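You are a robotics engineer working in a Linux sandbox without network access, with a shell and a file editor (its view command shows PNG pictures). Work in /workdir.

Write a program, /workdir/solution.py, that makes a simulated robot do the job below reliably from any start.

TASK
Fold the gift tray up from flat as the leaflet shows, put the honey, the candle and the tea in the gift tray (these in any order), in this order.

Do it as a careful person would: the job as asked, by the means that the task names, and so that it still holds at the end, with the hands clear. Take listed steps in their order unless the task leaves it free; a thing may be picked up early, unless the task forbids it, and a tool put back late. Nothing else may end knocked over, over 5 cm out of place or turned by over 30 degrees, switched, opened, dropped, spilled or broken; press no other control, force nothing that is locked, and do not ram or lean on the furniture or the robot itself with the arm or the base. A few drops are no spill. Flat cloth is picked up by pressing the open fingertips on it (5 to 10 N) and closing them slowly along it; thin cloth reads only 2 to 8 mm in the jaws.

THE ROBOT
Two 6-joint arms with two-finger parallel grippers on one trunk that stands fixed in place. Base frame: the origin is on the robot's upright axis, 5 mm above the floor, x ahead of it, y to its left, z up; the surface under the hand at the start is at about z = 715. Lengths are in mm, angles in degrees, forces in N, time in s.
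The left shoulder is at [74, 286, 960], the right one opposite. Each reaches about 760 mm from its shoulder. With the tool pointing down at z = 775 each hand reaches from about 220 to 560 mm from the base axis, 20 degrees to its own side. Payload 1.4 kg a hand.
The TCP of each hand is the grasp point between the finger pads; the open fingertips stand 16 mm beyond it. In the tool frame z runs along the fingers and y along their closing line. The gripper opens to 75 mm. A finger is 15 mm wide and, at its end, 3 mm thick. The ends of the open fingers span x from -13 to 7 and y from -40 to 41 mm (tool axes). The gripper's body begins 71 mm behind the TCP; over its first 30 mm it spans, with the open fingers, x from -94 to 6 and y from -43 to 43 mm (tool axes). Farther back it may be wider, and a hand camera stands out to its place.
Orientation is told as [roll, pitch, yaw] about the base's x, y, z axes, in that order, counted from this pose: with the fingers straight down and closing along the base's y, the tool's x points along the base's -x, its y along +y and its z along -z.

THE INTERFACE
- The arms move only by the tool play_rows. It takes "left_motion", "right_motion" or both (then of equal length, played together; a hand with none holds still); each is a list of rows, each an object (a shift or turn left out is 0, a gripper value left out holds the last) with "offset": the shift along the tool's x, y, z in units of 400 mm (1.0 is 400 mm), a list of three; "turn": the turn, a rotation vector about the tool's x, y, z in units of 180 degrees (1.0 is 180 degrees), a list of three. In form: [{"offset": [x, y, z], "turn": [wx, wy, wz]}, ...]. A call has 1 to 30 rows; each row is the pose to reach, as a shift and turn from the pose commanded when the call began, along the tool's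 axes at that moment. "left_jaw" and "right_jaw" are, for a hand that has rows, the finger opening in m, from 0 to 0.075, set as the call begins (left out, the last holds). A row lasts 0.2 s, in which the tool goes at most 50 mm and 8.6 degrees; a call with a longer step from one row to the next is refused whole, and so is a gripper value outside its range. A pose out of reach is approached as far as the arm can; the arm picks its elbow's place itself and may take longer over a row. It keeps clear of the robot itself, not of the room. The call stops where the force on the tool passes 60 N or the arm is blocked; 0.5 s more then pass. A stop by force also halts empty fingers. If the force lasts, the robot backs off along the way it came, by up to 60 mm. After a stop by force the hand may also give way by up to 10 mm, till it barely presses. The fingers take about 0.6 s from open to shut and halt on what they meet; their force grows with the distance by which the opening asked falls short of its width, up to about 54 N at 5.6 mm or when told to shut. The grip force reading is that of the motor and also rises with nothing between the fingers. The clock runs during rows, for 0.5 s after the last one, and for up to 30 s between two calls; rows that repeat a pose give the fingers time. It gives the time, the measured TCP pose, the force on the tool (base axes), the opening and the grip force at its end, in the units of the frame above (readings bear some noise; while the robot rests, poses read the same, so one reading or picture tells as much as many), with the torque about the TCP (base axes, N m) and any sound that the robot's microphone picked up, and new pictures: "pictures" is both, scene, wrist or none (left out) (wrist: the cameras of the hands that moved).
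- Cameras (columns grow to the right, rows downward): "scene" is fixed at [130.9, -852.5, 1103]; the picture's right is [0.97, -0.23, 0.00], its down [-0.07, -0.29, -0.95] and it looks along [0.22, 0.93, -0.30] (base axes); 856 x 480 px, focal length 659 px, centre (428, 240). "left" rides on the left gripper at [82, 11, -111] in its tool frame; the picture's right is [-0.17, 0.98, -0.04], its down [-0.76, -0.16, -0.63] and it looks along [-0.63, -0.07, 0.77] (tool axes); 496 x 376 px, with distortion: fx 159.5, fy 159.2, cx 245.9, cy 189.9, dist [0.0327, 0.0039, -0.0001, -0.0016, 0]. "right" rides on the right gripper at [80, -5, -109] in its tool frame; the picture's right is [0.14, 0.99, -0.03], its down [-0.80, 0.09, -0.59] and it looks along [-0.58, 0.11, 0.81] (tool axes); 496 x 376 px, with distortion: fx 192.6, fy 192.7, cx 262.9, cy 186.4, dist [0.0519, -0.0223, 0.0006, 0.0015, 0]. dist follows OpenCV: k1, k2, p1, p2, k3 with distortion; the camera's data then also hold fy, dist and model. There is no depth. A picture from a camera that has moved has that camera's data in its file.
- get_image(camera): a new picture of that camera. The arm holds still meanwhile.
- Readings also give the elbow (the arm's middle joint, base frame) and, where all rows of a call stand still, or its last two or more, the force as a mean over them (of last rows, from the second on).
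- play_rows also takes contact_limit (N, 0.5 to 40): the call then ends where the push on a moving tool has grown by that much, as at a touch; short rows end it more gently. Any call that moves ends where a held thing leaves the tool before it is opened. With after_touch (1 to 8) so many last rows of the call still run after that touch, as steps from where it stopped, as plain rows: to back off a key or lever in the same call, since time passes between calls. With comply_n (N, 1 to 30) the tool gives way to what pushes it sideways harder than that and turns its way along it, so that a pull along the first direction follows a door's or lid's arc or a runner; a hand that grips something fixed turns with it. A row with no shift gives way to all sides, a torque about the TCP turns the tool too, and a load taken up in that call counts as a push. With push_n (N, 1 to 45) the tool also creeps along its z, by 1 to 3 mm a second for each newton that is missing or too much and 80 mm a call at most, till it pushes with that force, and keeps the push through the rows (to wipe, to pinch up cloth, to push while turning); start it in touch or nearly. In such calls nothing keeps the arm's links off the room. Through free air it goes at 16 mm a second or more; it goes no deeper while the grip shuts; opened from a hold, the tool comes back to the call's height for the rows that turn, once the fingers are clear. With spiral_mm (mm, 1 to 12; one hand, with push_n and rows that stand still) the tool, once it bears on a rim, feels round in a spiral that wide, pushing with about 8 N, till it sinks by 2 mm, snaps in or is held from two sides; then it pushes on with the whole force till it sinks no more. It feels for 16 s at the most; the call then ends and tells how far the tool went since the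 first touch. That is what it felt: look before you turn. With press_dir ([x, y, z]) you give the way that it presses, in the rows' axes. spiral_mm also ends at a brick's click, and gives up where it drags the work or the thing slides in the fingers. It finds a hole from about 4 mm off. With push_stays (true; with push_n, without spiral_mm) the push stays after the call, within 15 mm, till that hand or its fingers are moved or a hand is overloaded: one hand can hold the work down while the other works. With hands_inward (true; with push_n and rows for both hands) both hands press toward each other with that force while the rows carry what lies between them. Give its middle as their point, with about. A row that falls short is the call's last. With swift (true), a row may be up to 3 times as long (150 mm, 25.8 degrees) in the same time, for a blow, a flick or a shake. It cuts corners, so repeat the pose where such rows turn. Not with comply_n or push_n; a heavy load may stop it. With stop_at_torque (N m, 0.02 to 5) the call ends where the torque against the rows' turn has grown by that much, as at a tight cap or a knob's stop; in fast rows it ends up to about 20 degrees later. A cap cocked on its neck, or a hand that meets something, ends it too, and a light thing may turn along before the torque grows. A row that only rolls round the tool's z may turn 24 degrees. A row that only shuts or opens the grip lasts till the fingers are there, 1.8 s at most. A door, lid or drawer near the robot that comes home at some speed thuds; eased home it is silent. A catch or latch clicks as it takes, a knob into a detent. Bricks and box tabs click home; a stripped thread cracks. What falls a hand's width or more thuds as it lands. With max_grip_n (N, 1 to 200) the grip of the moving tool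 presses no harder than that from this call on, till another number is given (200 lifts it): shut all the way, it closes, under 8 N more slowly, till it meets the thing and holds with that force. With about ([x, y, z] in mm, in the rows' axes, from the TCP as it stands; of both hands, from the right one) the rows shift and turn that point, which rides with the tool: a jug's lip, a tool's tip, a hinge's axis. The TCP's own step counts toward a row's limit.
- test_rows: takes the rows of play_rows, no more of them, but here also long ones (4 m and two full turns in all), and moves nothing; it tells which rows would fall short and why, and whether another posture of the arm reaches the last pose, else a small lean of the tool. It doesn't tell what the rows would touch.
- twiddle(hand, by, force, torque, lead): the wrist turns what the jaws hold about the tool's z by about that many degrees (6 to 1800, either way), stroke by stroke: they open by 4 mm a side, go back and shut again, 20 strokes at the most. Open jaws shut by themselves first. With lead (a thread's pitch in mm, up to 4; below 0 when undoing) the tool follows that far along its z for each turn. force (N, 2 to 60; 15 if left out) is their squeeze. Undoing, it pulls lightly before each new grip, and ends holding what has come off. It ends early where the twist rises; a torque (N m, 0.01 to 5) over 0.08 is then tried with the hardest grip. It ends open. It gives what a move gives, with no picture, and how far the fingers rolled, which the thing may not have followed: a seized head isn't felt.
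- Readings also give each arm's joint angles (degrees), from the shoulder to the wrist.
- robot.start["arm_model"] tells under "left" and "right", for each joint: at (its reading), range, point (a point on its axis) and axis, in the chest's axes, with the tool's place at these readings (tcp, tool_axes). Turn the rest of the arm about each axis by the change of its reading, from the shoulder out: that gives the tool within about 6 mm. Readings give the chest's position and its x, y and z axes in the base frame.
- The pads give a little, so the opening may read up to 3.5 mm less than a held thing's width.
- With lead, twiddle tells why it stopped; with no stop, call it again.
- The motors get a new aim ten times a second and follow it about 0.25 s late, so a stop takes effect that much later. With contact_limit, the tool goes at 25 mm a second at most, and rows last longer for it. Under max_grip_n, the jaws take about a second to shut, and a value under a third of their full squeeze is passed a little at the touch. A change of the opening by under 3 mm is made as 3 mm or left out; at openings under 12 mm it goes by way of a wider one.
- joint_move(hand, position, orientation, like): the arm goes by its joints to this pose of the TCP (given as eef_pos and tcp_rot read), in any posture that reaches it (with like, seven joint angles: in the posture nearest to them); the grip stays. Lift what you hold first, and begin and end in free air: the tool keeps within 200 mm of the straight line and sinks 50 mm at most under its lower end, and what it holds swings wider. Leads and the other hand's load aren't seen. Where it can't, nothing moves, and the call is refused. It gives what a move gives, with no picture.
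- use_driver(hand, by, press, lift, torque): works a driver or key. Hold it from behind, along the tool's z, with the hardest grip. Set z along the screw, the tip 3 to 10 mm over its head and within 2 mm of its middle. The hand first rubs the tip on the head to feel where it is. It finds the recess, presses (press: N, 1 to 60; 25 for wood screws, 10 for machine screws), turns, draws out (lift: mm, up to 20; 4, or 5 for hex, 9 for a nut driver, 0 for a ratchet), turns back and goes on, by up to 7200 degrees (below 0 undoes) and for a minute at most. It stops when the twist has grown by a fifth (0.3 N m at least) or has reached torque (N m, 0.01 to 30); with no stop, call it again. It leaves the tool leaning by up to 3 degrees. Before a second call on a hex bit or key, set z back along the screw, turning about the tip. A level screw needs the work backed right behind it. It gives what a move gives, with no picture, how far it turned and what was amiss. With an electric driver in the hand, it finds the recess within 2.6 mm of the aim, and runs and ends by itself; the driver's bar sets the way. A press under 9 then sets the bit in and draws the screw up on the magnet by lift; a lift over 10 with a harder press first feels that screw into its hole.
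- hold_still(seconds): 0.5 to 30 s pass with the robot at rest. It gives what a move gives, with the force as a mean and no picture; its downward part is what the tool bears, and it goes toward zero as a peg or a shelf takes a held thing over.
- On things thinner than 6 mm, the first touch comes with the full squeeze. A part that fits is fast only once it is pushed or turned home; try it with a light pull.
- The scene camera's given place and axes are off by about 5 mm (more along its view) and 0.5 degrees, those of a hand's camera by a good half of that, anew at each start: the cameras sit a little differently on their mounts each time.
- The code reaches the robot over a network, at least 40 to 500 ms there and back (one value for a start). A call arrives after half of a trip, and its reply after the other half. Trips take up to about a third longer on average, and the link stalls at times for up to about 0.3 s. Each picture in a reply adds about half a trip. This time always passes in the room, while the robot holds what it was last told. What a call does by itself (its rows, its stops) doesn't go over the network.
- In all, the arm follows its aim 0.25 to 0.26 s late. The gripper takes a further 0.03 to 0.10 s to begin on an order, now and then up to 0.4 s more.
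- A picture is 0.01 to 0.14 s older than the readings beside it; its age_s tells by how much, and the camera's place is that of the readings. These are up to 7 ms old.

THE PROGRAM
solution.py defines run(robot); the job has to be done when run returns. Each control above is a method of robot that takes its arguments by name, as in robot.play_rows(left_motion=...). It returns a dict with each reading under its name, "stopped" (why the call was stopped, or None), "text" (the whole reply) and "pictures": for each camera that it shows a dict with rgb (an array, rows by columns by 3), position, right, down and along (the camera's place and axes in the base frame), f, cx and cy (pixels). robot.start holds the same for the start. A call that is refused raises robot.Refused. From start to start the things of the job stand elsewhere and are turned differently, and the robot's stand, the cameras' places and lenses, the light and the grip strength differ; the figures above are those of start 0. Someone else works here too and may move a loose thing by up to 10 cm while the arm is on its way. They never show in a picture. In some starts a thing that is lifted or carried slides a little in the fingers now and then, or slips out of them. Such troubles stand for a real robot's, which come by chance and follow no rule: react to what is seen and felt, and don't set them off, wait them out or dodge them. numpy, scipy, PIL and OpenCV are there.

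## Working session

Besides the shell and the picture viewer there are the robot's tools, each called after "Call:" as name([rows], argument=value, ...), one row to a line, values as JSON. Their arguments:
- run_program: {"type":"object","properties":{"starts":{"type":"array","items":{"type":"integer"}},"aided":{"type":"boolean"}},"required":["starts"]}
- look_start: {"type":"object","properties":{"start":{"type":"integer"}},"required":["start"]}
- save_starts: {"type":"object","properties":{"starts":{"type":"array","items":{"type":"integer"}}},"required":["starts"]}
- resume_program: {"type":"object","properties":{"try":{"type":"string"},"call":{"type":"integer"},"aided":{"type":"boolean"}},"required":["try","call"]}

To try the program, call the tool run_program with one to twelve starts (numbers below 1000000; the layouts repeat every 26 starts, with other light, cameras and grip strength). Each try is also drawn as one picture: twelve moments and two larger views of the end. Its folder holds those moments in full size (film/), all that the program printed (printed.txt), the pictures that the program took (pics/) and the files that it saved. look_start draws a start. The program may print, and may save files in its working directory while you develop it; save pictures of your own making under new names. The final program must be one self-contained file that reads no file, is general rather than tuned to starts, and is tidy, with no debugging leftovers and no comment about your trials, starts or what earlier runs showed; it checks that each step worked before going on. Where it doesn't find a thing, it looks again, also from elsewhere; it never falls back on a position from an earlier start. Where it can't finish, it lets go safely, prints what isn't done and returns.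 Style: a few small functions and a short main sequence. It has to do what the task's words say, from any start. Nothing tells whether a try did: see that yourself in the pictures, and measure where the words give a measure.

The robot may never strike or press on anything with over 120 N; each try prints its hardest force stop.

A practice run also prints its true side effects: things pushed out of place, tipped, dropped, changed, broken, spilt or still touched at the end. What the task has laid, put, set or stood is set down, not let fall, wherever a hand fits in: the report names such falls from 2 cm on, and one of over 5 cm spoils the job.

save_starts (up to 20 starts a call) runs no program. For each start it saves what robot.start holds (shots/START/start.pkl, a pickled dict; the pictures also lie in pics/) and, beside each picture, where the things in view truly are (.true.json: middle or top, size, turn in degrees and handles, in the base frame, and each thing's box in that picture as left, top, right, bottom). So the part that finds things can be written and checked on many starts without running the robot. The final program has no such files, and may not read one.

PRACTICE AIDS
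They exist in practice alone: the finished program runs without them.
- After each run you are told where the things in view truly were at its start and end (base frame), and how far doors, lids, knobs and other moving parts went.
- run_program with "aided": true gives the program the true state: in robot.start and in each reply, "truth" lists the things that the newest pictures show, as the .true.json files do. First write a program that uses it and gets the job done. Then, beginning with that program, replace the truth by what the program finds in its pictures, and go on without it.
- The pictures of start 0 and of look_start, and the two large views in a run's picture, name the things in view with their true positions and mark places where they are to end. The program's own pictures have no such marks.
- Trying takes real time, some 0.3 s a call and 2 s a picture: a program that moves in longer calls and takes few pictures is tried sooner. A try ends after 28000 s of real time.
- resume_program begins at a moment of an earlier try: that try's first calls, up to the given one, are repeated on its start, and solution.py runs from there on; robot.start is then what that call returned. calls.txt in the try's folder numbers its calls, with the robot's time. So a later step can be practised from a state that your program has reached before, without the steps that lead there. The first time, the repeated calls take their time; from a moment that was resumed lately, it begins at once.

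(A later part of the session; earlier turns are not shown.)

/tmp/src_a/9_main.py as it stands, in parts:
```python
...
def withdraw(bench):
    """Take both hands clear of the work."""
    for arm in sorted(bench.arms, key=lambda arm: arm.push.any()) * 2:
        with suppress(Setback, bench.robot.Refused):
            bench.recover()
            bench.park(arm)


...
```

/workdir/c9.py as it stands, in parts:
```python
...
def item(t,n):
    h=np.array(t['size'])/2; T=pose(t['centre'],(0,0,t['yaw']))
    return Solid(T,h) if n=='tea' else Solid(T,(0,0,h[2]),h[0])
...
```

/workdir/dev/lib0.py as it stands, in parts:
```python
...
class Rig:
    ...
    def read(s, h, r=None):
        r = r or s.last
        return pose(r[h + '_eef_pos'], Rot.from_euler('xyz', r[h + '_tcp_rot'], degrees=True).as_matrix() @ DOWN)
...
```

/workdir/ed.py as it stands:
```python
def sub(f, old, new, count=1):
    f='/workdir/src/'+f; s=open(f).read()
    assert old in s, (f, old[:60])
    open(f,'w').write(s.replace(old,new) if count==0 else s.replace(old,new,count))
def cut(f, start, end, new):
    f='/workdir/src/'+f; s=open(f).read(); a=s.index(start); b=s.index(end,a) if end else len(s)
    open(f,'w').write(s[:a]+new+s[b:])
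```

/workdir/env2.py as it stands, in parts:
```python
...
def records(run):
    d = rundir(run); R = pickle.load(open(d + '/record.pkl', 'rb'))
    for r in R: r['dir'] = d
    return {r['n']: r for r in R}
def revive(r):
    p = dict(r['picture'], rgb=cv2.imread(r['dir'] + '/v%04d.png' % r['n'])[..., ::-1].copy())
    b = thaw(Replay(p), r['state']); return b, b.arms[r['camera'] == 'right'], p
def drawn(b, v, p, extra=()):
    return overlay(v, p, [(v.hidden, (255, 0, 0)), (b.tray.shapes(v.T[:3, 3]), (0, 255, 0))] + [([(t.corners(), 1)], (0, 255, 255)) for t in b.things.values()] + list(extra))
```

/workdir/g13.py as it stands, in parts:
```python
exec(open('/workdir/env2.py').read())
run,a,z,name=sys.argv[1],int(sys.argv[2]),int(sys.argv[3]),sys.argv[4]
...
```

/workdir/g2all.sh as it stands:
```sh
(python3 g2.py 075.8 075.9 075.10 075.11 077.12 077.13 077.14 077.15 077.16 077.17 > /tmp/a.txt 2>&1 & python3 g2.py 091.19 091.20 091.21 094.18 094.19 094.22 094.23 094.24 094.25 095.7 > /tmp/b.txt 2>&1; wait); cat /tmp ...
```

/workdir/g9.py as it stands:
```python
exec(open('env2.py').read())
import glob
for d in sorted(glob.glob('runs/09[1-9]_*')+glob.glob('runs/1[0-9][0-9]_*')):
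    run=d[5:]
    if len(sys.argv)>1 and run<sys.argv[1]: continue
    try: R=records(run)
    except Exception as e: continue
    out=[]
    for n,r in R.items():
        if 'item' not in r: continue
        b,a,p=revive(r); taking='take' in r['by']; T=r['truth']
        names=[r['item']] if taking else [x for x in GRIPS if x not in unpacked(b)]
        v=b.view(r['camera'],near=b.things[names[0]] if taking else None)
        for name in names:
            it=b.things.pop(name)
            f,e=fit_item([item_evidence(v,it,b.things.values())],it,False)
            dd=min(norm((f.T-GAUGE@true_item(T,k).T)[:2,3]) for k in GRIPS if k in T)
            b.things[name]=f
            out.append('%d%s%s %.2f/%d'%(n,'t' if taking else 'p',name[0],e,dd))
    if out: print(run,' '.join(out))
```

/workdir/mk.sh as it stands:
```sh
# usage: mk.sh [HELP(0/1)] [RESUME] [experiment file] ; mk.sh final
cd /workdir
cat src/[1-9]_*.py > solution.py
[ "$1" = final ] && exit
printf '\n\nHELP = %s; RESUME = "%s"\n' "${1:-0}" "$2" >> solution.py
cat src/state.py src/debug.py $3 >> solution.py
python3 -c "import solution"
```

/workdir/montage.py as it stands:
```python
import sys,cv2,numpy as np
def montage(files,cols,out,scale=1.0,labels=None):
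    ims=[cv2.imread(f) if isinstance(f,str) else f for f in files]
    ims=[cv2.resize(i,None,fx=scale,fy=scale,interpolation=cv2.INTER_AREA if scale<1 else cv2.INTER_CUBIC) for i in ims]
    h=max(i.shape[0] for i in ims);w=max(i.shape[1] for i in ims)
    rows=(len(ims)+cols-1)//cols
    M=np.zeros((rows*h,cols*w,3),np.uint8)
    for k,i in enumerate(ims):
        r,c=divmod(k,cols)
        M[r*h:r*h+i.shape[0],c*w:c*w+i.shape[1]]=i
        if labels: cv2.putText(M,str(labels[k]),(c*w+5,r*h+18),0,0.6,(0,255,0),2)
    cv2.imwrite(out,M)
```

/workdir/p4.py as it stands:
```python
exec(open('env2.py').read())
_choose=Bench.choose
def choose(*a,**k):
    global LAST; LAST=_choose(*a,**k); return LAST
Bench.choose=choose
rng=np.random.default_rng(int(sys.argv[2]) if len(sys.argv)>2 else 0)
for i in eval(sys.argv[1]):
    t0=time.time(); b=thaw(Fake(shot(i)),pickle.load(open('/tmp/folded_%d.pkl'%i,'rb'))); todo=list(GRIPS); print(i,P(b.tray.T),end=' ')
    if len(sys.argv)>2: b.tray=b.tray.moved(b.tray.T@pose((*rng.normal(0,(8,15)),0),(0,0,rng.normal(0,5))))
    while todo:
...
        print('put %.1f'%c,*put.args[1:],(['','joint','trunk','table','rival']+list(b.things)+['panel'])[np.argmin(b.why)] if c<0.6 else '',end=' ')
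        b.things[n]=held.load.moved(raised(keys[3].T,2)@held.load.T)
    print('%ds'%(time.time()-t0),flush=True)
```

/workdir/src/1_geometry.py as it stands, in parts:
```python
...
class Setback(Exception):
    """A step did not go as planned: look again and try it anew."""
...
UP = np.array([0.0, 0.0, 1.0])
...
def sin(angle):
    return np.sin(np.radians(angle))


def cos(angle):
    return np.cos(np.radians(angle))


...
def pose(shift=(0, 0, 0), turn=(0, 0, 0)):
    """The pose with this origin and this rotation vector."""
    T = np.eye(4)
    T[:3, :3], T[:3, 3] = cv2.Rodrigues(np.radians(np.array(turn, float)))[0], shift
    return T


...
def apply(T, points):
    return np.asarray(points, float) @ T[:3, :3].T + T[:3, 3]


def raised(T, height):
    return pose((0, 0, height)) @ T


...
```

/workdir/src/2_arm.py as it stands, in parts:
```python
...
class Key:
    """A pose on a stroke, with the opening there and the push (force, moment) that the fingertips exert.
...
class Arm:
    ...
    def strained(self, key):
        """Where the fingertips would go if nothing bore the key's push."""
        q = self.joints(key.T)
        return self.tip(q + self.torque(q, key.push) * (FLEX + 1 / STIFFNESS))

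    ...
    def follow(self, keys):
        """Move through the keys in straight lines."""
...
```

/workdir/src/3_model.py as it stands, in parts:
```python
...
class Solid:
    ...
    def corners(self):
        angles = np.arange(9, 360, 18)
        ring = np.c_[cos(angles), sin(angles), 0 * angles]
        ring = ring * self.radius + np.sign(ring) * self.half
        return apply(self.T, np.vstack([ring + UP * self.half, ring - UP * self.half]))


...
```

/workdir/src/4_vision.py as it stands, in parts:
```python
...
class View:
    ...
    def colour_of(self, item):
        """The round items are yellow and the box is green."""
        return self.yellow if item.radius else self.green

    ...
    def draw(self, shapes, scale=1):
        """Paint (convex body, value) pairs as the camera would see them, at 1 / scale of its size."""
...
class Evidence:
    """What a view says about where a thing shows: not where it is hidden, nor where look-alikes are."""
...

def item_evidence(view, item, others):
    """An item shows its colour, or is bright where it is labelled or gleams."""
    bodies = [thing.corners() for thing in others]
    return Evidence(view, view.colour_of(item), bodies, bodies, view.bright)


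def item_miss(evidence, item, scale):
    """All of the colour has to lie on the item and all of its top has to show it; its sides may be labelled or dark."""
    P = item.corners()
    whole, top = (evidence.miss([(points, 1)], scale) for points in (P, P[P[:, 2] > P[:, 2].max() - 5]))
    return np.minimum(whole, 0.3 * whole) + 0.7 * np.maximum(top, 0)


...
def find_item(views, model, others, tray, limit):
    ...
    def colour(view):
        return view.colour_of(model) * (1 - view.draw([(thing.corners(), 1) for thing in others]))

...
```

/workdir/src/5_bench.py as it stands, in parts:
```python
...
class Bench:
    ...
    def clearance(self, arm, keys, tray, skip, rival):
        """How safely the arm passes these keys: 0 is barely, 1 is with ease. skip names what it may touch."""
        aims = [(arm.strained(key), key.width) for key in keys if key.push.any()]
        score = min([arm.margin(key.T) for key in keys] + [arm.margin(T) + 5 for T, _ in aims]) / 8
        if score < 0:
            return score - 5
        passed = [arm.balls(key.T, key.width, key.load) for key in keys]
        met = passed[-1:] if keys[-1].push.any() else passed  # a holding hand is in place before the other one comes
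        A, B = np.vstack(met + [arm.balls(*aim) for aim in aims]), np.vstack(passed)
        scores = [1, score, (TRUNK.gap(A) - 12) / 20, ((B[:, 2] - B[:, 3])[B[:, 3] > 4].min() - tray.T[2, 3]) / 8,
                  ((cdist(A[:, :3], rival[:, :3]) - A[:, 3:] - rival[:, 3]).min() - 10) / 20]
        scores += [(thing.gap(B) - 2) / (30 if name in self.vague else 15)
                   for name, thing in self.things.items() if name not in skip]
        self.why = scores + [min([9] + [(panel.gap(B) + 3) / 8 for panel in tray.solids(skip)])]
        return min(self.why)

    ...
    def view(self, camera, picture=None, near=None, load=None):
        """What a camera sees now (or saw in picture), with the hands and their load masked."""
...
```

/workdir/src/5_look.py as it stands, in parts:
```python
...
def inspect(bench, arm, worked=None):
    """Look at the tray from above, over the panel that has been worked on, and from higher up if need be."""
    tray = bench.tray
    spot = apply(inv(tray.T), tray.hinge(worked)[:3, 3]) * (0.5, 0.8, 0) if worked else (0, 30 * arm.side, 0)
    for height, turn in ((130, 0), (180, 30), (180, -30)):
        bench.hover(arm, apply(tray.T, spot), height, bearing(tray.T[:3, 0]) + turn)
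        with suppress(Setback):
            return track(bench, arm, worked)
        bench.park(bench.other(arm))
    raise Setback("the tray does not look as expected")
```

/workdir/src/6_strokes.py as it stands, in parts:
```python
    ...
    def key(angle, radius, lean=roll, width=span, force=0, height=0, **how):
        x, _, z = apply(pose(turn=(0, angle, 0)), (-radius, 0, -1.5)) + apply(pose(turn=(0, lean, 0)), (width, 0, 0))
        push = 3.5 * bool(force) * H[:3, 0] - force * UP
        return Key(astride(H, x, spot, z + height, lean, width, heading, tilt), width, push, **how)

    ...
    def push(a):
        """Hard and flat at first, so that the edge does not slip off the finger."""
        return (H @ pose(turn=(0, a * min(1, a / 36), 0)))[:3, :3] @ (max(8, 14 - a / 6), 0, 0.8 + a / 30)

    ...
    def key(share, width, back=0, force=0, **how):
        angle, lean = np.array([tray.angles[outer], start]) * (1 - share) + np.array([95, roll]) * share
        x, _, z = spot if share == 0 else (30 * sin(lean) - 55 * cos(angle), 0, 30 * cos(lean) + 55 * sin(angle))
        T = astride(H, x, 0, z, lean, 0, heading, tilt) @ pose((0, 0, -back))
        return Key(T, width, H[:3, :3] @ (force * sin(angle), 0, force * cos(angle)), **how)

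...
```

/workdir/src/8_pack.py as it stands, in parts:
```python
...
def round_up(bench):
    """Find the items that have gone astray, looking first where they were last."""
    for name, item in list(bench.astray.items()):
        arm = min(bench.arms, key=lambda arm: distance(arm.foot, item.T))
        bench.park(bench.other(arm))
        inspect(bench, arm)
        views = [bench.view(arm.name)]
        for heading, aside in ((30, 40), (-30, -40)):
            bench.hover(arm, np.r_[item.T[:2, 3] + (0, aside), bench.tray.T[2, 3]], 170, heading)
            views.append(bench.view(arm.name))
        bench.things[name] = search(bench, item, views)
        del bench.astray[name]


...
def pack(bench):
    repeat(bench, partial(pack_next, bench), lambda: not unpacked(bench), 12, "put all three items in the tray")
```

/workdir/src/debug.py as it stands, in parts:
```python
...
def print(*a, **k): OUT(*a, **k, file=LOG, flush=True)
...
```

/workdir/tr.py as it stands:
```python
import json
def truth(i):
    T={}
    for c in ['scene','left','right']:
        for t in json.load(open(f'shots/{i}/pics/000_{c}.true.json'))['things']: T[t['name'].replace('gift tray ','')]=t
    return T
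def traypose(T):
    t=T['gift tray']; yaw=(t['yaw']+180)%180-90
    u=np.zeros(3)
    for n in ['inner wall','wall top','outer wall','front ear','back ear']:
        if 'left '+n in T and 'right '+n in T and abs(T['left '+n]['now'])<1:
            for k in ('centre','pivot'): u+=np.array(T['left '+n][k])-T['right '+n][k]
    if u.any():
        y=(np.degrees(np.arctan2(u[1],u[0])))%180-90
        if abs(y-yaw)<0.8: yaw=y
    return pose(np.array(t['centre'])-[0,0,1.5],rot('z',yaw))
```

```bash
cd /workdir && cat > e1.py <<'E'
from ed import *
sub('5_bench.py','''        aims = [(arm.strained(key), key.width) for key in keys if key.push.any()]
''','''        first = -1 if keys[-1].push.any() else 0  # a holding hand is in place before the other one comes
        aims = [(arm.strained(key), key.width) for key in keys[first:] if key.push.any()]
''')
sub('5_bench.py','''        met = passed[-1:] if keys[-1].push.any() else passed  # a holding hand is in place before the other one comes
        A, B = np.vstack(met + [''','''        A, B = np.vstack(passed[first:] + [''')
E
python3 e1.py; (timeout 570 python3 c9.py "range(0,26,2)" > /tmp/a.txt 2>&1 & timeout 570 python3 c9.py "range(1,26,2)" > /tmp/b.txt 2>&1; wait); cat /tmp/a.txt /tmp/b.txt | sort -n | sed 's/  */ /g'
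```

```text
0 (276,-35,5) g>(381,-15,0) [LBE ear_ 0.2 k1 leaflet 19] g>(381,-15,11) loe:0.4 ron:0.3 [RO end_ -0.5 k2 candle 17] g>(381,25,0) 40s
1 (331,6,-36) g>(376,6,0) 13s
2 (343,-14,-1) g>(388,-14,-1) loe:0.4 roe:0.4 15s
3 (402,82,0) [RO nudg 0.1 k3 tea 29] g>(387,82,0) [RO end_ 0.1 k3 tea 24] g>(342,42,-12) g>(387,2,0) 64s
4 (386,106,-13) g>(386,66,-1) 9s
5 (424,81,-8) g>(394,41,-2) 9s
6 (446,70,0) g>(416,50,0) [RO end_ -0.4 k4 tea 35] g>(416,90,11) g>(401,70,0) 26s
7 (457,69,5) g>(412,89,5) 11s
8 (349,48,15) g>(364,68,3) fwc:0.3 lbee:0.3 15s
9 (353,17,-8) g>(383,17,-2) roe:0.3 12s
10 (332,169,28) g>(377,129,-1) fwc:0.3 [RBE ear_ -0.5 k1 candle 9] g>(377,69,-13) g>(377,29,-1) 36s
11 (396,-99,-6) g>(381,-19,0) [LBE ear_ -0.1 k1 honey 16] g>(381,21,0) 24s
12 (411,-2,23) g>(381,58,0) ron:0.3 [RO end_ -0.5 k4 tea 35] g>(381,58,11) g>(381,18,0) 23s
13 (333,-120,-14) g>(378,-60,-2) rbee:0.4 loe:0.3 13s
14 (387,-151,-4) g>(387,-31,1) 19s
15 (394,14,-36) g>(379,34,0) fwc:0.4 roe:0.3 12s
16 (337,-103,5) g>(382,-23,0) rbee:0.4 loe:0.3 12s
17 (377,188,36) g>(362,168,12) g>(392,108,0) 11s
18 (455,-126,-32) g>(455,-126,-14) [LFE ear_ -0.5 k1 honey 2] g>(440,-86,-20) lbee:0.3 rbee:0.3 g>(395,-126,-2) 24s
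19 (295,69,35) g>(340,69,0) [FW wall 0.2 k19 trunk 18] g>(355,29,-18) bwc:0.3 [RFE ear_ 0.0 k10 rival 42-35] g>(370,129,17) loe:0.3 [RO end_ -0.4 k5 candle 35] g>(340,149,11) g>(385,29,0) 82s
20 (374,-103,-9) g>(389,-23,2) 10s
21 (351,-26,50) g>(381,-6,2) 12s
22 (429,-24,45) g>(384,-4,-2) rbee:0.4 10s
23 (418,-181,40) g>(388,-141,-1) g>(388,-21,-1) 10s
24 (474,-68,5) g>(429,-48,0) 14s
25 (416,-82,-6) g>(386,-42,0) rbee:0.4 9s
```

```bash
cd /workdir && cat dev/exp_pack.py && cat > dev/exp_topple.py <<'E'
def experiment(b):
    plain = take; done = set()
    def faulty(bench, name):
        arm, keys = plain(bench, name)
        if name not in done:
            done.add(name); k = keys[-1]; T = raised(k.T, -35) @ pose(turn=(0, TOPPLE, 0))
            arm.follow([Key(T, k.width, jaw=k.jaw, grip=k.grip, load=k.load), Key(T, 75, rest=5)])
            arm.adrift = True
            raise Setback('dropped on purpose')
        return arm, keys
    globals()['take'] = faulty
    try: pack(b); print('Done')
    except GivenUp as e: print('Not done', e)
    withdraw(b)
TOPPLE = -42
E
sh mk.sh 0 091_start20/s482 dev/exp_topple.py
```

```text
def experiment(b):
    pack(b); withdraw(b)
```

Call:
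resume_program(try="091_start20", call=482, aided=true)

```text
start 20: the program ran to its end; ended at 1506 s after 257 calls; force stops 0; side effects: none; picture: runs/098_start20/film.png
truly, at the start (base frame, mm): gift tray middle [374.0, -103.0, 719.0], turned -99.0 degrees; honey middle [617.0, 187.0, 746.0], turned -144.0 degrees; gift tray inside top [378.0, -104.0, 721.0], turned -99.0 degrees; candle middle [409.0, -374.0, 754.0], turned 73.0 degrees; tea middle [491.0, -378.0, 758.0], turned 142.0 degrees; gift tray left front ear middle [304.0, 39.0, 719.0], turned to 0.0 degrees (shut 90.0, open 0.0); gift tray front wall middle [282.0, -88.0, 719.0], turned to 0.0 degrees (shut 90.0, open 0.0); gift tray left outer wall middle [395.0, 25.0, 719.0], turned to 0.0 degrees (shut 90.0, open 0.0); gift tray left wall top middle [400.0, 55.0, 719.0], turned to 0.0 degrees (shut 90.0, open 0.0); gift tray left inner wall middle [404.0, 84.0, 719.0], turned to 0.0 degrees (shut 90.0, open 0.0); gift tray right outer wall middle [353.0, -231.0, 719.0], turned to 0.0 degrees (shut 90.0, open 0.0); gift tray right wall top middle [349.0, -261.0, 719.0], turned to 0.0 degrees (shut 90.0, open 0.0); gift tray right front ear middle [263.0, -216.0, 719.0], turned to 0.0 degrees (shut 90.0, open 0.0); gift tray right inner wall middle [344.0, -290.0, 719.0], turned to 0.0 degrees (shut 90.0, open 0.0); gift tray left back ear middle [486.0, 10.0, 719.0], turned to 0.0 degrees (shut 90.0, open 0.0); gift tray right back ear middle [444.0, -246.0, 719.0], turned to 0.0 degrees (shut 90.0, open 0.0)
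truly, at the end (base frame, mm): gift tray middle [372.0, -25.0, 719.0], turned -87.0 degrees; honey middle [336.0, -86.0, 749.0], turned 127.0 degrees; gift tray inside top [376.0, -25.0, 721.0], turned -87.0 degrees; candle middle [385.0, -31.0, 741.0], turned -163.0 degrees; tea middle [352.0, 18.0, 770.0], turned 157.0 degrees; gift tray right wall top middle [377.0, -125.0, 773.0], turned to 81.5 degrees (shut 90.0, open 0.0); gift tray right front ear middle [340.0, -127.0, 745.0], turned to 89.6 degrees (shut 90.0, open 0.0); gift tray right outer wall middle [377.0, -129.0, 746.0], turned to 89.5 degrees (shut 90.0, open 0.0); gift tray right inner wall middle [377.0, -121.0, 747.0], turned to 97.7 degrees (shut 90.0, open 0.0); gift tray right back ear middle [414.0, -123.0, 745.0], turned to 89.6 degrees (shut 90.0, open 0.0); gift tray left wall top middle [367.0, 75.0, 772.0], turned to 86.9 degrees (shut 90.0, open 0.0); gift tray left front ear middle [330.0, 73.0, 745.0], turned to 89.6 degrees (shut 90.0, open 0.0); gift tray left outer wall middle [367.0, 78.0, 746.0], turned to 89.4 degrees (shut 90.0, open 0.0); gift tray left inner wall middle [367.0, 71.0, 746.0], turned to 92.3 degrees (shut 90.0, open 0.0); gift tray front wall middle [305.0, -29.0, 746.0], turned to 88.8 degrees (shut 90.0, open 0.0); gift tray back wall middle [439.0, -22.0, 746.0], turned to 89.4 degrees (shut 90.0, open 0.0)
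truly, parts that move: gift tray left front ear turns from 90 (shut) to 0 (open) degrees: 0 at the start, -69.7 to 153.5 on the way, 89.6 at the end; gift tray front wall turns from 90 (shut) to 0 (open) degrees: 0 at the start, 0 to 158.2 on the way, 88.8 at the end; gift tray left outer wall turns from 90 (shut) to 0 (open) degrees: 0 at the start, 0 to 90.6 on the way, 89.4 at the end; gift tray left wall top turns from 90 (shut) to 0 (open) degrees: 0 at the start, 0 to 99.2 on the way, 86.9 at the end; gift tray left inner wall turns from 90 (shut) to 0 (open) degrees: 0 at the start, -0.2 to 111 on the way, 92.3 at the end; gift tray right outer wall turns from 90 (shut) to 0 (open) degrees: 0 at the start, 0 to 90.5 on the way, 89.5 at the end; gift tray right wall top turns from 90 (shut) to 0 (open) degrees: 0 at the start, 0 to 99.8 on the way, 81.5 at the end; gift tray right front ear turns from 90 (shut) to 0 (open) degrees: 0 at the start, -69.7 to 152.1 on the way, 89.6 at the end
Trying again to put all three items in the tray: stopped in row 4 (right hand): the held thing left the tool; the commanded pose is now the measured o
Trying again to put all three items in the tray: the tray does not look as expected
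Trying again to put all three items in the tray: the tray does not look as expected
Trying again to put all three items in the tray: the tray does not look as expected
Trying again to put all three items in the tray: the tray does not look as expected
Trying again to put all three items in the tray: the tray does not look as expected
Not done put all three items in the tray
END calls 739 time 1506.3 cpu 156
```

```bash
cd /workdir && grep -v '^   \.' runs/098_start20/log.txt | grep -v "STEP" | cut -c1-140 | awk '!/track/ || NR<0' ; python3 - <<'E'
exec(open('/workdir/env2.py').read())
R=records('098'); ns=[n for n in R if 'track' in R[n]['by']]; print(ns)
ims=[]
for n in ns[-24:-14]+ns[-2:]:
    b,a,p=revive(R[n]); v=b.view(R[n]['camera']); im=drawn(b,v,p); cv2.putText(im,str(n),(5,25),0,0.8,(255,255,255),2); ims.append(im)
montage(ims,4,'m1.png',0.75)
E
```

```text
#485 refit True honey (617,187,-144) d[-0.4  3.5  2.5] size[0.  0.  5.1] r-1.0 yaw0 tilt0
#488 refit True honey (617,187,-144) d[-1.5  3.3  2.5] size[0.  0.  5.1] r-1.0 yaw0 tilt0
Trying again to put all three items in the tray: dropped on purpose
#519 found honey (618,182,-144) d[-0.7 -0.7  4.7] size[0.  0.  5.1] r-1.0 yaw0 tilt0 1.0
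#521 refit True honey (618,182,-144) d[0.1 2.  4.7] size[0.  0.  5.1] r-1.0 yaw0 tilt0
#524 refit True honey (618,182,-144) d[-3.3 10.6  4.7] size[0.  0.  5.1] r-1.0 yaw0 tilt0
#553 refit True honey (337,-87,127) d[1.6 3.4 5.9] size[0.  0.  5.1] r-1.0 yaw0 tilt0
#556 refit True candle (409,-374,73) d[-3.4 -1.5 -2.8] size[ 0.   0.  -5.5] r1.7 yaw0 tilt0
#559 refit True candle (409,-374,73) d[-2.6  0.7 -2.8] size[ 0.   0.  -5.5] r1.7 yaw0 tilt0
Trying again to put all three items in the tray: dropped on purpose
#589 found candle (366,-363,75) d[-5.6 -0.9  4. ] size[ 0.   0.  -5.5] r1.7 yaw0 tilt90 6.123233995736766e-17
#591 refit True candle (366,-363,75) d[-4.   1.6  4. ] size[ 0.   0.  -5.5] r1.7 yaw0 tilt90
#594 refit True candle (366,-363,75) d[-5.6  2.1  4. ] size[ 0.   0.  -5.5] r1.7 yaw0 tilt90
#624 refit True honey (337,-87,127) d[ 0.5 -0.3  5.9] size[0.  0.  5.1] r-1.0 yaw0 tilt0
#624 refit True candle (383,-25,-162) d[ 1.8 -0.2  4.7] size[ 0.   0.  -5.5] r1.7 yaw0 tilt90
#626 refit False tea (524,-309,104) d[-34.4 -73.   -1.1] size[-1.7 -0.7 -1.2] r0.0 yaw37 tilt0
Trying again to put all three items in the tray: the tea has moved
#633 found tea (524,-309,104) d[19.4 20.2  2.1] size[-1.7 -0.7 -1.2] r0.0 yaw-56 tilt0 1.0
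#635 refit True tea (524,-309,104) d[4.  5.6 2.1] size[-1.7 -0.7 -1.2] r0.0 yaw-84 tilt0
#638 refit True tea (524,-309,104) d[3.9 3.  2.1] size[-1.7 -0.7 -1.2] r0.0 yaw89 tilt0
Trying again to put all three items in the tray: dropped on purpose
#667 found tea (514,-263,15) d[-2.1 -4.1  2.1] size[-1.7 -0.7 -1.2] r0.0 yaw-89 tilt90 6.123233995736766e-17
#669 refit True tea (514,-263,15) d[-1.2 -2.4  2.1] size[-1.7 -0.7 -1.2] r0.0 yaw89 tilt90
#672 refit True tea (514,-263,15) d[-1.  -2.8  2.1] size[-1.7 -0.7 -1.2] r0.0 yaw89 tilt90
#698 TEXT stopped in row 4 (right hand): the held thing left the tool; the commanded pose is now the measured one
Trying again to put all three items in the tray: stopped in row 4 (right hand): the held thing left the tool; the commanded pose is now the 
#714 found False False
Trying again to put all three items in the tray: the tray does not look as expected
#720 found False False
Trying again to put all three items in the tray: the tray does not look as expected
#726 found False False
Trying again to put all three items in the tray: the tray does not look as expected
#732 found False False
Trying again to put all three items in the tray: the tray does not look as expected
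#738 found False False
Trying again to put all three items in the tray: the tray does not look as expected
Not done put all three items in the tray
END calls 739 time 1506.3 cpu 156
[514, 542, 552, 584, 613, 623, 628, 662, 692, 710, 712, 714, 716, 718, 720, 722, 724, 726, 728, 730, 732, 734, 736, 738]
```

View /workdir/m1.png

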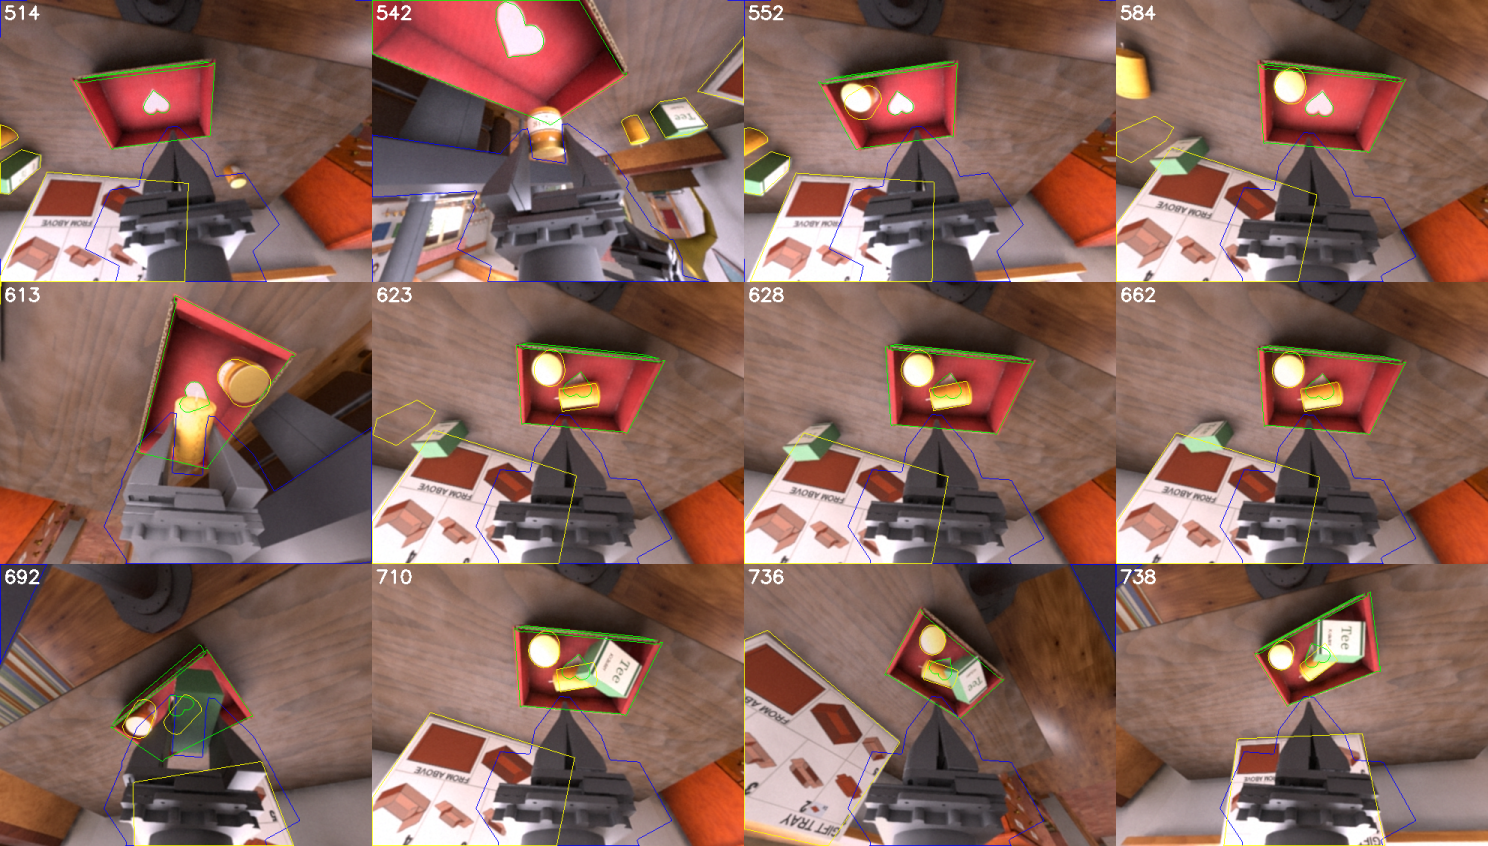

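```bash
cd /workdir && sed -n 62,137p src/3_model.py
```

```text
        return pose((*self.T[:2, 3], self.corners()[:, 2].min()), (0, 0, bearing(self.T[:3, 1]) - 90))

    def postures(self, footing):
        """The ways it may lie there, upright first."""
        turned = [self.moved(pose(turn=turn)) for turn in ((0, 0, 0), (0, 90, 0))]
        turned += [] if self.radius else [Solid(np.eye(4), self.half[[0, 2, 1]])]
        return [solid.moved(footing @ inv(solid.footing()) @ solid.T) for solid in turned]

    def gap(self, balls):
        def outside(d):
            return norm(np.maximum(d, 0), axis=1) + np.minimum(d.max(1), 0)

        d = np.abs((balls[:, :3] - self.T[:3, 3]) @ self.T[:3, :3]) - self.half
        return (outside(np.c_[outside(d[:, :2]) - self.radius, d[:, 2]]) - balls[:, 3]).min()

    def corners(self):
        angles = np.arange(9, 360, 18)
        ring = np.c_[cos(angles), sin(angles), 0 * angles]
        ring = ring * self.radius + np.sign(ring) * self.half
        return apply(self.T, np.vstack([ring + UP * self.half, ring - UP * self.half]))


def box_round(T, points):
    return Solid(T @ pose((points.min(0) + points.max(0)) / 2), np.ptp(points, axis=0) / 2)


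TRUNK = Solid(pose((-19, 0, 825)), (181, 434, 31))  # the cross beam that carries the arms


class Tray:
    """The pose of the base and the angle of each crease. facing tells which way round the printed heart lies."""

    def __init__(self, T, angles=None, facing=1):
        self.T, self.angles, self.facing = T, angles or dict.fromkeys(PANELS, 0.0), facing

    def moved(self, T):
        return Tray(T, dict(self.angles), self.facing)

    def bent(self, angles):
        return Tray(self.T, {**self.angles, **angles}, self.facing)

    def standing(self):
        return [wall for wall in WALLS if self.angles[wall] > 52]

    def curl(self, name):
        """How far a panel is bent; an end flap counts with all its three creases."""
        return sum(self.angles[n] for n in PANELS if n == name or n in family(name) and "ear" not in n)

    def hinge(self, name):
        return self.frame(PANELS[name].parent) @ PANELS[name].hinge

    def frame(self, name):
        return self.T if name is None else self.hinge(name) @ pose(turn=(0, self.angles[name], 0))

    def rim(self, names=PANELS):
        """Points along the edges of the named panels."""
        return np.vstack([apply(self.frame(n), np.vstack(np.linspace(PANELS[n].corners[:-2:2], PANELS[n].corners[2::2], 9)))
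                          for n in names])

    def solids(self, skip=(), above=8):
        frames = [(self.frame(name), panel.corners) for name, panel in PANELS.items() if name not in skip]
        return [box_round(T, P) for T, P in frames if apply(T, P)[:, 2].max() > self.T[2, 3] + above]

    def shapes(self, eye):
        """(convex patch, how red it is) as seen from eye, from the lowest to the highest."""
        shapes = [(BASE, 1)] + [(HALF_HEART * (self.facing, s, 1), 0) for s in (1, -1)]
        shapes += [(SLOT * (a, b, 1), 0.3) for a, b in product((1, -1), repeat=2)]
        shapes = [(apply(self.T, P), value) for P, value in shapes]
        frames = [(self.frame(name), panel) for name, panel in PANELS.items()]
        for T, panel in sorted(frames, key=lambda f: apply(f[0], f[1].corners)[:, 2].max()):
            shapes.append((apply(T, panel.corners), 1))
            seen_from = (eye - T[:3, 3]) @ T[:3, :3]
            shapes += [(apply(T, face), 0) for face, normal in panel.cuts if normal @ (seen_from - face[0]) > 0]
        return shapes
```

```bash
cd /workdir && cat > e1.py <<'E'
from ed import *
cut('3_model.py','    def corners(self):','def box_round','''    def corners(self):
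        """The corners, and points between them all round the sides."""
        angles = np.arange(9, 360, 18)
        ring = np.c_[cos(angles), sin(angles), 0 * angles]
        ring *= self.radius + self.half / np.abs(ring).max(1, keepdims=True)
        return apply(self.T, np.vstack(np.linspace(ring + UP * self.half, ring - UP * self.half, 4)))


''')
cut('4_vision.py','def item_evidence','def item_miss','''def look_alikes(item, others):
    return [thing.corners() for thing in others if thing.radius and item.radius]


def item_evidence(view, item, others):
    """An item shows its colour, or is bright where it is labelled or gleams."""
    return Evidence(view, view.colour_of(item), [thing.corners() for thing in others], look_alikes(item, others), view.bright)


''')
sub('4_vision.py','view.draw([(thing.corners(), 1) for thing in others])','view.draw([(P, 1) for P in look_alikes(model, others)])')
sub('8_pack.py','''        inspect(bench, arm)
        views = [''','''        with suppress(Setback):
            inspect(bench, arm)
        views = [''')
E
python3 e1.py; sh g2all.sh | sed 's/ P0.[0-9]* S[0-9.]*//g; s/\] \[[-0-9. ]*\] r[-0-9.]*/]/g' | cut -c1-150; echo; python3 g9.py 096; (python3 p4.py "range(0,26,2)" 1 > /tmp/a.txt 2>&1 & python3 p4.py "range(1,26,2)" 2 > /tmp/b.txt 2>&1; wait); cat /tmp/a.txt /tmp/b.txt | sort -n | sed 's/  */ /g' | grep " 0\.[0-6]\| -0\.\|[0-9][0-9]s"
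```

```text
075.8| honey d[15.2 2.3 1.4]| candle d[-9.6 -3. -1.9]| tea d[-11. 4.6 0. ] size[-0.2 -0.1 2.1] yaw-3
075.9| honey d[ 5.7 2.6 -0.6]| candle d[-1.4 -3.9 -3.2]| tea d[ 0.8 -4.6 -0.7] size[ 2.4 1.9 -2.5] yaw-1
075.10| honey d[-9.3 2.6 -0.2]| candle d[ 9.6 6.8 -3.6]| tea d[17.5 4.1 -0.1] size[ 1.8 0.9 -1.3] yaw2
075.11| honey d[-5.3 -2.4 3.3]| candle d[ 1.7 -1.5 -3.6]| tea d[4.8 0.6 0.4] size[3. 2.8 0.8]
077.12| honey d[-4.1 -3.8 2. ]| candle d[ 6.2 -4.5 -2.2]| tea d[ 1. -1.1 0.6] size[0.1 0.1 0.2]
077.13| honey d[ 95.5 -504.2 1.8]| candle d[-99.6 505.9 -1.5]| tea d[ 9.9 0. -0.7] size[ 2.3 1.8 -2.5] yaw1
077.14| honey d[-9.7 -1.4 2.3]| candle d[ 6.8 2.5 -3.3]| tea d[ 5.5 -2.2 0.3] size[-1.5 -2.6 0.6]
077.15| honey d[-9.5 0.7 0.2]| candle d[10.4 -2.2 -1.4]| tea d[ 8.1 -0.4 -0.6] size[ 1.2 1.8 -0.2] yaw2
077.16| honey d[-8.3 -6.6 1.4]| candle d[ 5.6 -0.9 -2. ]| tea d[4.3 3.1 0. ] size[2.9 2.9 2.1] yaw3
077.17| honey d[-3.4 -3.8 3.5]| candle d[ 2.1 2.1 -2. ]| tea d[5.8 2.5 0.2] size[-3.1 -3. 0.3] yaw-5
091.19| FAIL missing| candle d[-1.3 -1.6 -1.9]| tea d[-0.3 -2.9 -2.1] size[ 1.4 -0.2 -3.1] yaw2
091.20| honey d[-1.3 -7.5 2.4]| candle d[-1.4 -2.8 -3.4]| tea d[ 0.8 -5.5 -1.6] size[-2.5 -0.9 -2.2]
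091.21| honey d[5.1 0.6 1.2]| candle d[-2.9 -1.3 -0.4]| tea d[-3.9 -2. 1.4] size[2.8 1.9 2.8] yaw-1
094.18| FAIL missing| candle d[ 12.6 517.6 -3.7]| tea d[ 2.6 -3.7 -0.5] size[-0.1 -2. 0.1] yaw1
094.19| honey d[11.7 -5.8 4.1]| candle d[-1.5 -1.7 -1.9]| tea d[-0.1 -3.2 -2.1] size[ 1.6 -0.2 -3.3] yaw2
094.22| honey d[ 5.2 -5. 3.3]| candle d[-4.3 -1.7 -1.3]| tea d[-3.3 -1. -0.1] size[-0.9 -1.9 0.8] yaw-2
094.23| honey d[-8.6 0.6 2.5]| candle d[ 3.2 -3.2 -3.3]| tea d[ 8.7 -0.9 -0.8] size[ 1.6 0.1 -1.6] yaw1
094.24| honey d[11.5 3. 1. ]| candle d[-7.2 -9. -2. ]| tea d[-8.6 3.7 0.3] size[-0.9 -0. 0.7] yaw-2
094.25| honey d[18.1 6.9 -0. ]| candle d[-10.8 -6.4 -1.1]| tea d[-8.1 6.2 1.2] size[0.5 0.1 2.4] yaw-2
095.7| honey d[-6.9 -7.3 3.7]| candle d[-1.7 3.1 -0.1]| tea d[3.9 2. 0.9] size[-0.7 -1. 1.8]|

096_start26 521th 0.00/4 524th 0.01/4 551ph 0.01/3 554tc 0.01/3 557tc 0.01/3 586ph 0.01/2 586pc 0.00/1 588tt 0.00/3 591tt 0.52/86 600tt 0.00/2 603tt 0.00/2 634ph 0.01/1 634pc 0.00/2 634pt 0.01/9
096_start27 518tc 0.00/13 521tc 0.00/13 548pc 0.01/1 551th 0.01/11 554th 0.01/11 583ph 0.02/6 583pc 0.01/3 586tt 0.00/14 589tt 0.00/13 619ph 0.01/3 619pc 0.01/1 619pt 0.01/2
096_start38 578th 0.00/9 581th 0.00/10 610ph 0.00/1 613tc 0.00/3 616tc 0.00/3 646ph 0.01/4 646pc 0.00/3 648tt 0.00/4 651tt 0.00/2 681ph 0.01/1 681pc 0.00/2 681pt 0.02/3
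096_start40 534th 0.00/9 537th 0.01/10 566ph 0.01/2 569tc 0.00/8 572tc 0.00/7 601ph 0.01/4 601pc 0.00/1 603tt 0.01/7 606tt 0.01/7 636ph 0.01/3 636pc 0.00/2 636pt 0.02/2
096_start45 608th 0.01/6 611th 0.02/7 640ph 0.00/4 643tc 0.00/3 646tc 0.01/3 678ph 0.00/2 678pc 0.00/3 680tt 0.00/7 689tt 0.00/5 692tt 0.00/5 721ph 0.00/1 721pc 0.00/5 721pt 0.02/11
096_start50 703tc 0.01/12 706tc 0.00/10 737pc 0.00/3 740th 0.55/77 749th 0.01/7 752th 0.01/7 780ph 0.01/3 780pc 0.00/2 783tt 0.00/3 786tt 0.00/3 816ph 0.01/3 816pc 0.00/2 816pt 0.01/2
097_start26 45tt 0.00/2 48tt 0.00/2
098_start20 485th 0.03/3 488th 0.04/3 521th 0.03/2 524th 0.04/11 553ph 0.01/3 556tc 0.00/3 559tc 0.01/2 591tc 0.00/4 594tc 0.00/5 624ph 0.01/0 624pc 0.00/1 626tt 0.03/4 635tt 0.03/2 638tt 0.02/4 669tt 0.00/2 672tt 0.00/3
0 (381,25,0) | h l 1.0 0 put 1.0 [-24 56] -60 | c r 1.0 0 put 1.0 [-24 -56] 0 | t r 0.8 -15 put 0.8 [34 0] 0 12s
1 (376,6,0) | c r 0.8 15 put 1.0 [-24 56] -60 | h l 1.0 0 put 1.0 [-24 -48] -60 | t r 0.5 0 put 0.5 [34 0] 135 honey 22s
2 (388,-14,-2) | h l 1.0 0 put 1.0 [-24 56] -45 | c r 1.0 0 put 1.0 [-24 -56] 45 | t r 0.6 0 put 0.6 [34 0] 135 panel 21s
3 (387,2,-1) | h l 1.0 0 put 1.0 [-24 56] -60 | c r 1.0 0 put 1.0 [-24 -56] -75 | t r 0.5 0 put 0.5 [24 0] -45 candle 14s
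4 (386,66,-1) | h l 1.0 0 put 1.0 [-24 56] -60 | c r 1.0 0 put 1.0 [-24 -56] -60 | t r 0.4 0 put 0.4 [24 0] -45 candle 22s
5 (394,41,-3) | t r 1.0 -30 put 1.0 [24 0] -30 | c r 0.9 -30 put 0.9 [-24 -64] 60 | h l 0.6 0 put 0.6 [-24 64] 90 tea 33s
6 (401,70,-1) | h l 1.0 0 put 1.0 [-24 56] -45 | c r 1.0 0 put 1.0 [-24 -56] 45 | t r 0.7 -30 put 0.7 [34 0] 0 23s
7 (412,89,6) | c r 1.0 -30 put 1.0 [-24 56] 45 | h l 1.0 0 put 1.0 [-24 -48] 0 | t r 0.5 -30 put 0.5 [24 0] 45 honey 24s
8 (364,68,3) | h l 1.0 30 put 1.0 [-14 56] -90 | c r 1.0 0 put 1.0 [-24 -56] -60 | t r 0.4 0 put 0.4 [24 0] 120 candle 24s
10 (377,29,-1) | h l 1.0 0 put 1.0 [-24 56] -45 | c r 1.0 0 put 1.0 [-24 -56] -60 | t r 0.7 -15 put 0.7 [34 0] 0 12s
11 (381,21,-1) | c r 1.0 15 put 1.0 [-24 56] -60 | h l 1.0 0 put 1.0 [-14 -56] -90 | t r 0.6 -15 put 0.6 [34 0] 0 25s
12 (381,18,-1) | h l 1.0 0 put 1.0 [-24 56] -45 | c r 1.0 0 put 1.0 [-24 -56] 30 | t r 0.7 0 put 0.7 [34 0] 0 10s
14 (387,-31,1) | h l 1.0 0 put 1.0 [-24 56] -60 | c r 1.0 0 put 1.0 [-24 -56] -75 | t r 0.6 0 put 0.6 [34 0] 45 18s
15 (379,34,0) | h l 1.0 0 put 1.0 [-24 56] -45 | c r 1.0 0 put 1.0 [-24 -56] 30 | t r 0.8 -15 put 0.8 [34 0] 0 11s
17 (392,108,0) | c r 0.8 -30 put 1.0 [-24 56] 45 | h l 1.0 0 put 1.0 [-24 -48] 0 | t r 0.5 -30 put 0.5 [34 0] 45 panel 20s
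18 (395,-126,-3) | h l 1.0 0 put 1.0 [-24 48] 0 | c r 1.0 0 put 1.0 [-24 -56] -90 | t r 0.5 0 put 0.5 [24 0] -45 honey 26s
19 (385,29,-1) | h l 0.8 30 put 0.9 [-24 -56] 75 | c r 1.0 0 put 1.0 [-24 56] -45 | t r 0.8 0 put 0.8 [34 0] 0 14s
20 (389,-23,3) | h l 1.0 -30 put 1.0 [24 0] -45 | c r 0.9 -15 put 0.9 [-24 -56] 45 | t r 0.7 0 put 0.7 [-24 56] 135 17s
21 (381,-6,3) | t r 1.0 -30 put 1.0 [-24 56] -45 | h l 1.0 -15 put 1.0 [-14 -56] -105 | c r 0.5 0 put 0.5 [34 0] 0 honey 18s
22 (384,-4,-2) | c r 1.0 -30 put 1.0 [-24 56] 135 | h l 1.0 0 put 1.0 [-24 -48] 15 | t r 0.4 0 put 0.4 [24 0] -15 honey 26s
23 (388,-21,-2) | h l 1.0 -15 put 1.0 [24 0] -15 | c r 1.0 0 put 1.0 [-24 64] 90 | t r 0.7 0 put 0.7 [-24 -56] 45 15s
25 (386,-42,-1) | c r 1.0 -15 put 1.0 [-24 56] -45 | h l 1.0 0 put 1.0 [-24 -48] 0 | t r 0.4 0 put 0.4 [24 0] 45 candle 24s
```

```bash
cd /workdir && cat mk.sh && wc -l src/*.py && cat p4.py && ls runs | tail -12
```

```text
# usage: mk.sh [HELP(0/1)] [RESUME] [experiment file] ; mk.sh final
cd /workdir
cat src/[1-9]_*.py > solution.py
[ "$1" = final ] && exit
printf '\n\nHELP = %s; RESUME = "%s"\n' "${1:-0}" "$2" >> solution.py
cat src/state.py src/debug.py $3 >> solution.py
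python3 -c "import solution"
   85 src/1_geometry.py
  238 src/2_arm.py
  138 src/3_model.py
  262 src/4_vision.py
  150 src/5_bench.py
  139 src/5_look.py
  319 src/6_strokes.py
  161 src/7_fold.py
  149 src/8_pack.py
   20 src/9_main.py
   76 src/debug.py
   34 src/state.py
 1771 total
exec(open('env2.py').read())
_choose=Bench.choose
def choose(*a,**k):
    global LAST; LAST=_choose(*a,**k); return LAST
Bench.choose=choose
rng=np.random.default_rng(int(sys.argv[2]) if len(sys.argv)>2 else 0)
for i in eval(sys.argv[1]):
    t0=time.time(); b=thaw(Fake(shot(i)),pickle.load(open('/tmp/folded_%d.pkl'%i,'rb'))); todo=list(GRIPS); print(i,P(b.tray.T),end=' ')
    if len(sys.argv)>2: b.tray=b.tray.moved(b.tray.T@pose((*rng.normal(0,(8,15)),0),(0,0,rng.normal(0,5))))
    while todo:
        plans={n:plan_pick(b,n) for n in todo}; n=max(todo,key=lambda n:(min(plans[n][0],0.5),round(plans[n][2](b.tray)[0].T[2,2],2))); todo.remove(n); c,arm,s=plans[n]; held=s(b.tray)[3]
        print('|',n[0],arm.name[0],'%.1f'%c,s.args[2],end=' ')
        del b.things[n]; keys=plan_put(b,n,arm,held); put=LAST[2]; o=b.other(arm); c=b.clearance(arm,keys,b.tray,(),o.balls(rest_pose(o),0))
        print('put %.1f'%c,*put.args[1:],(['','joint','trunk','table','rival']+list(b.things)+['panel'])[np.argmin(b.why)] if c<0.6 else '',end=' ')
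        b.things[n]=held.load.moved(raised(keys[3].T,2)@held.load.T)
    print('%ds'%(time.time()-t0),flush=True)
094_start24
094_start25
095_start18
095_start7
096_start26
096_start27
096_start38
096_start40
096_start45
096_start50
097_start26
098_start20
```

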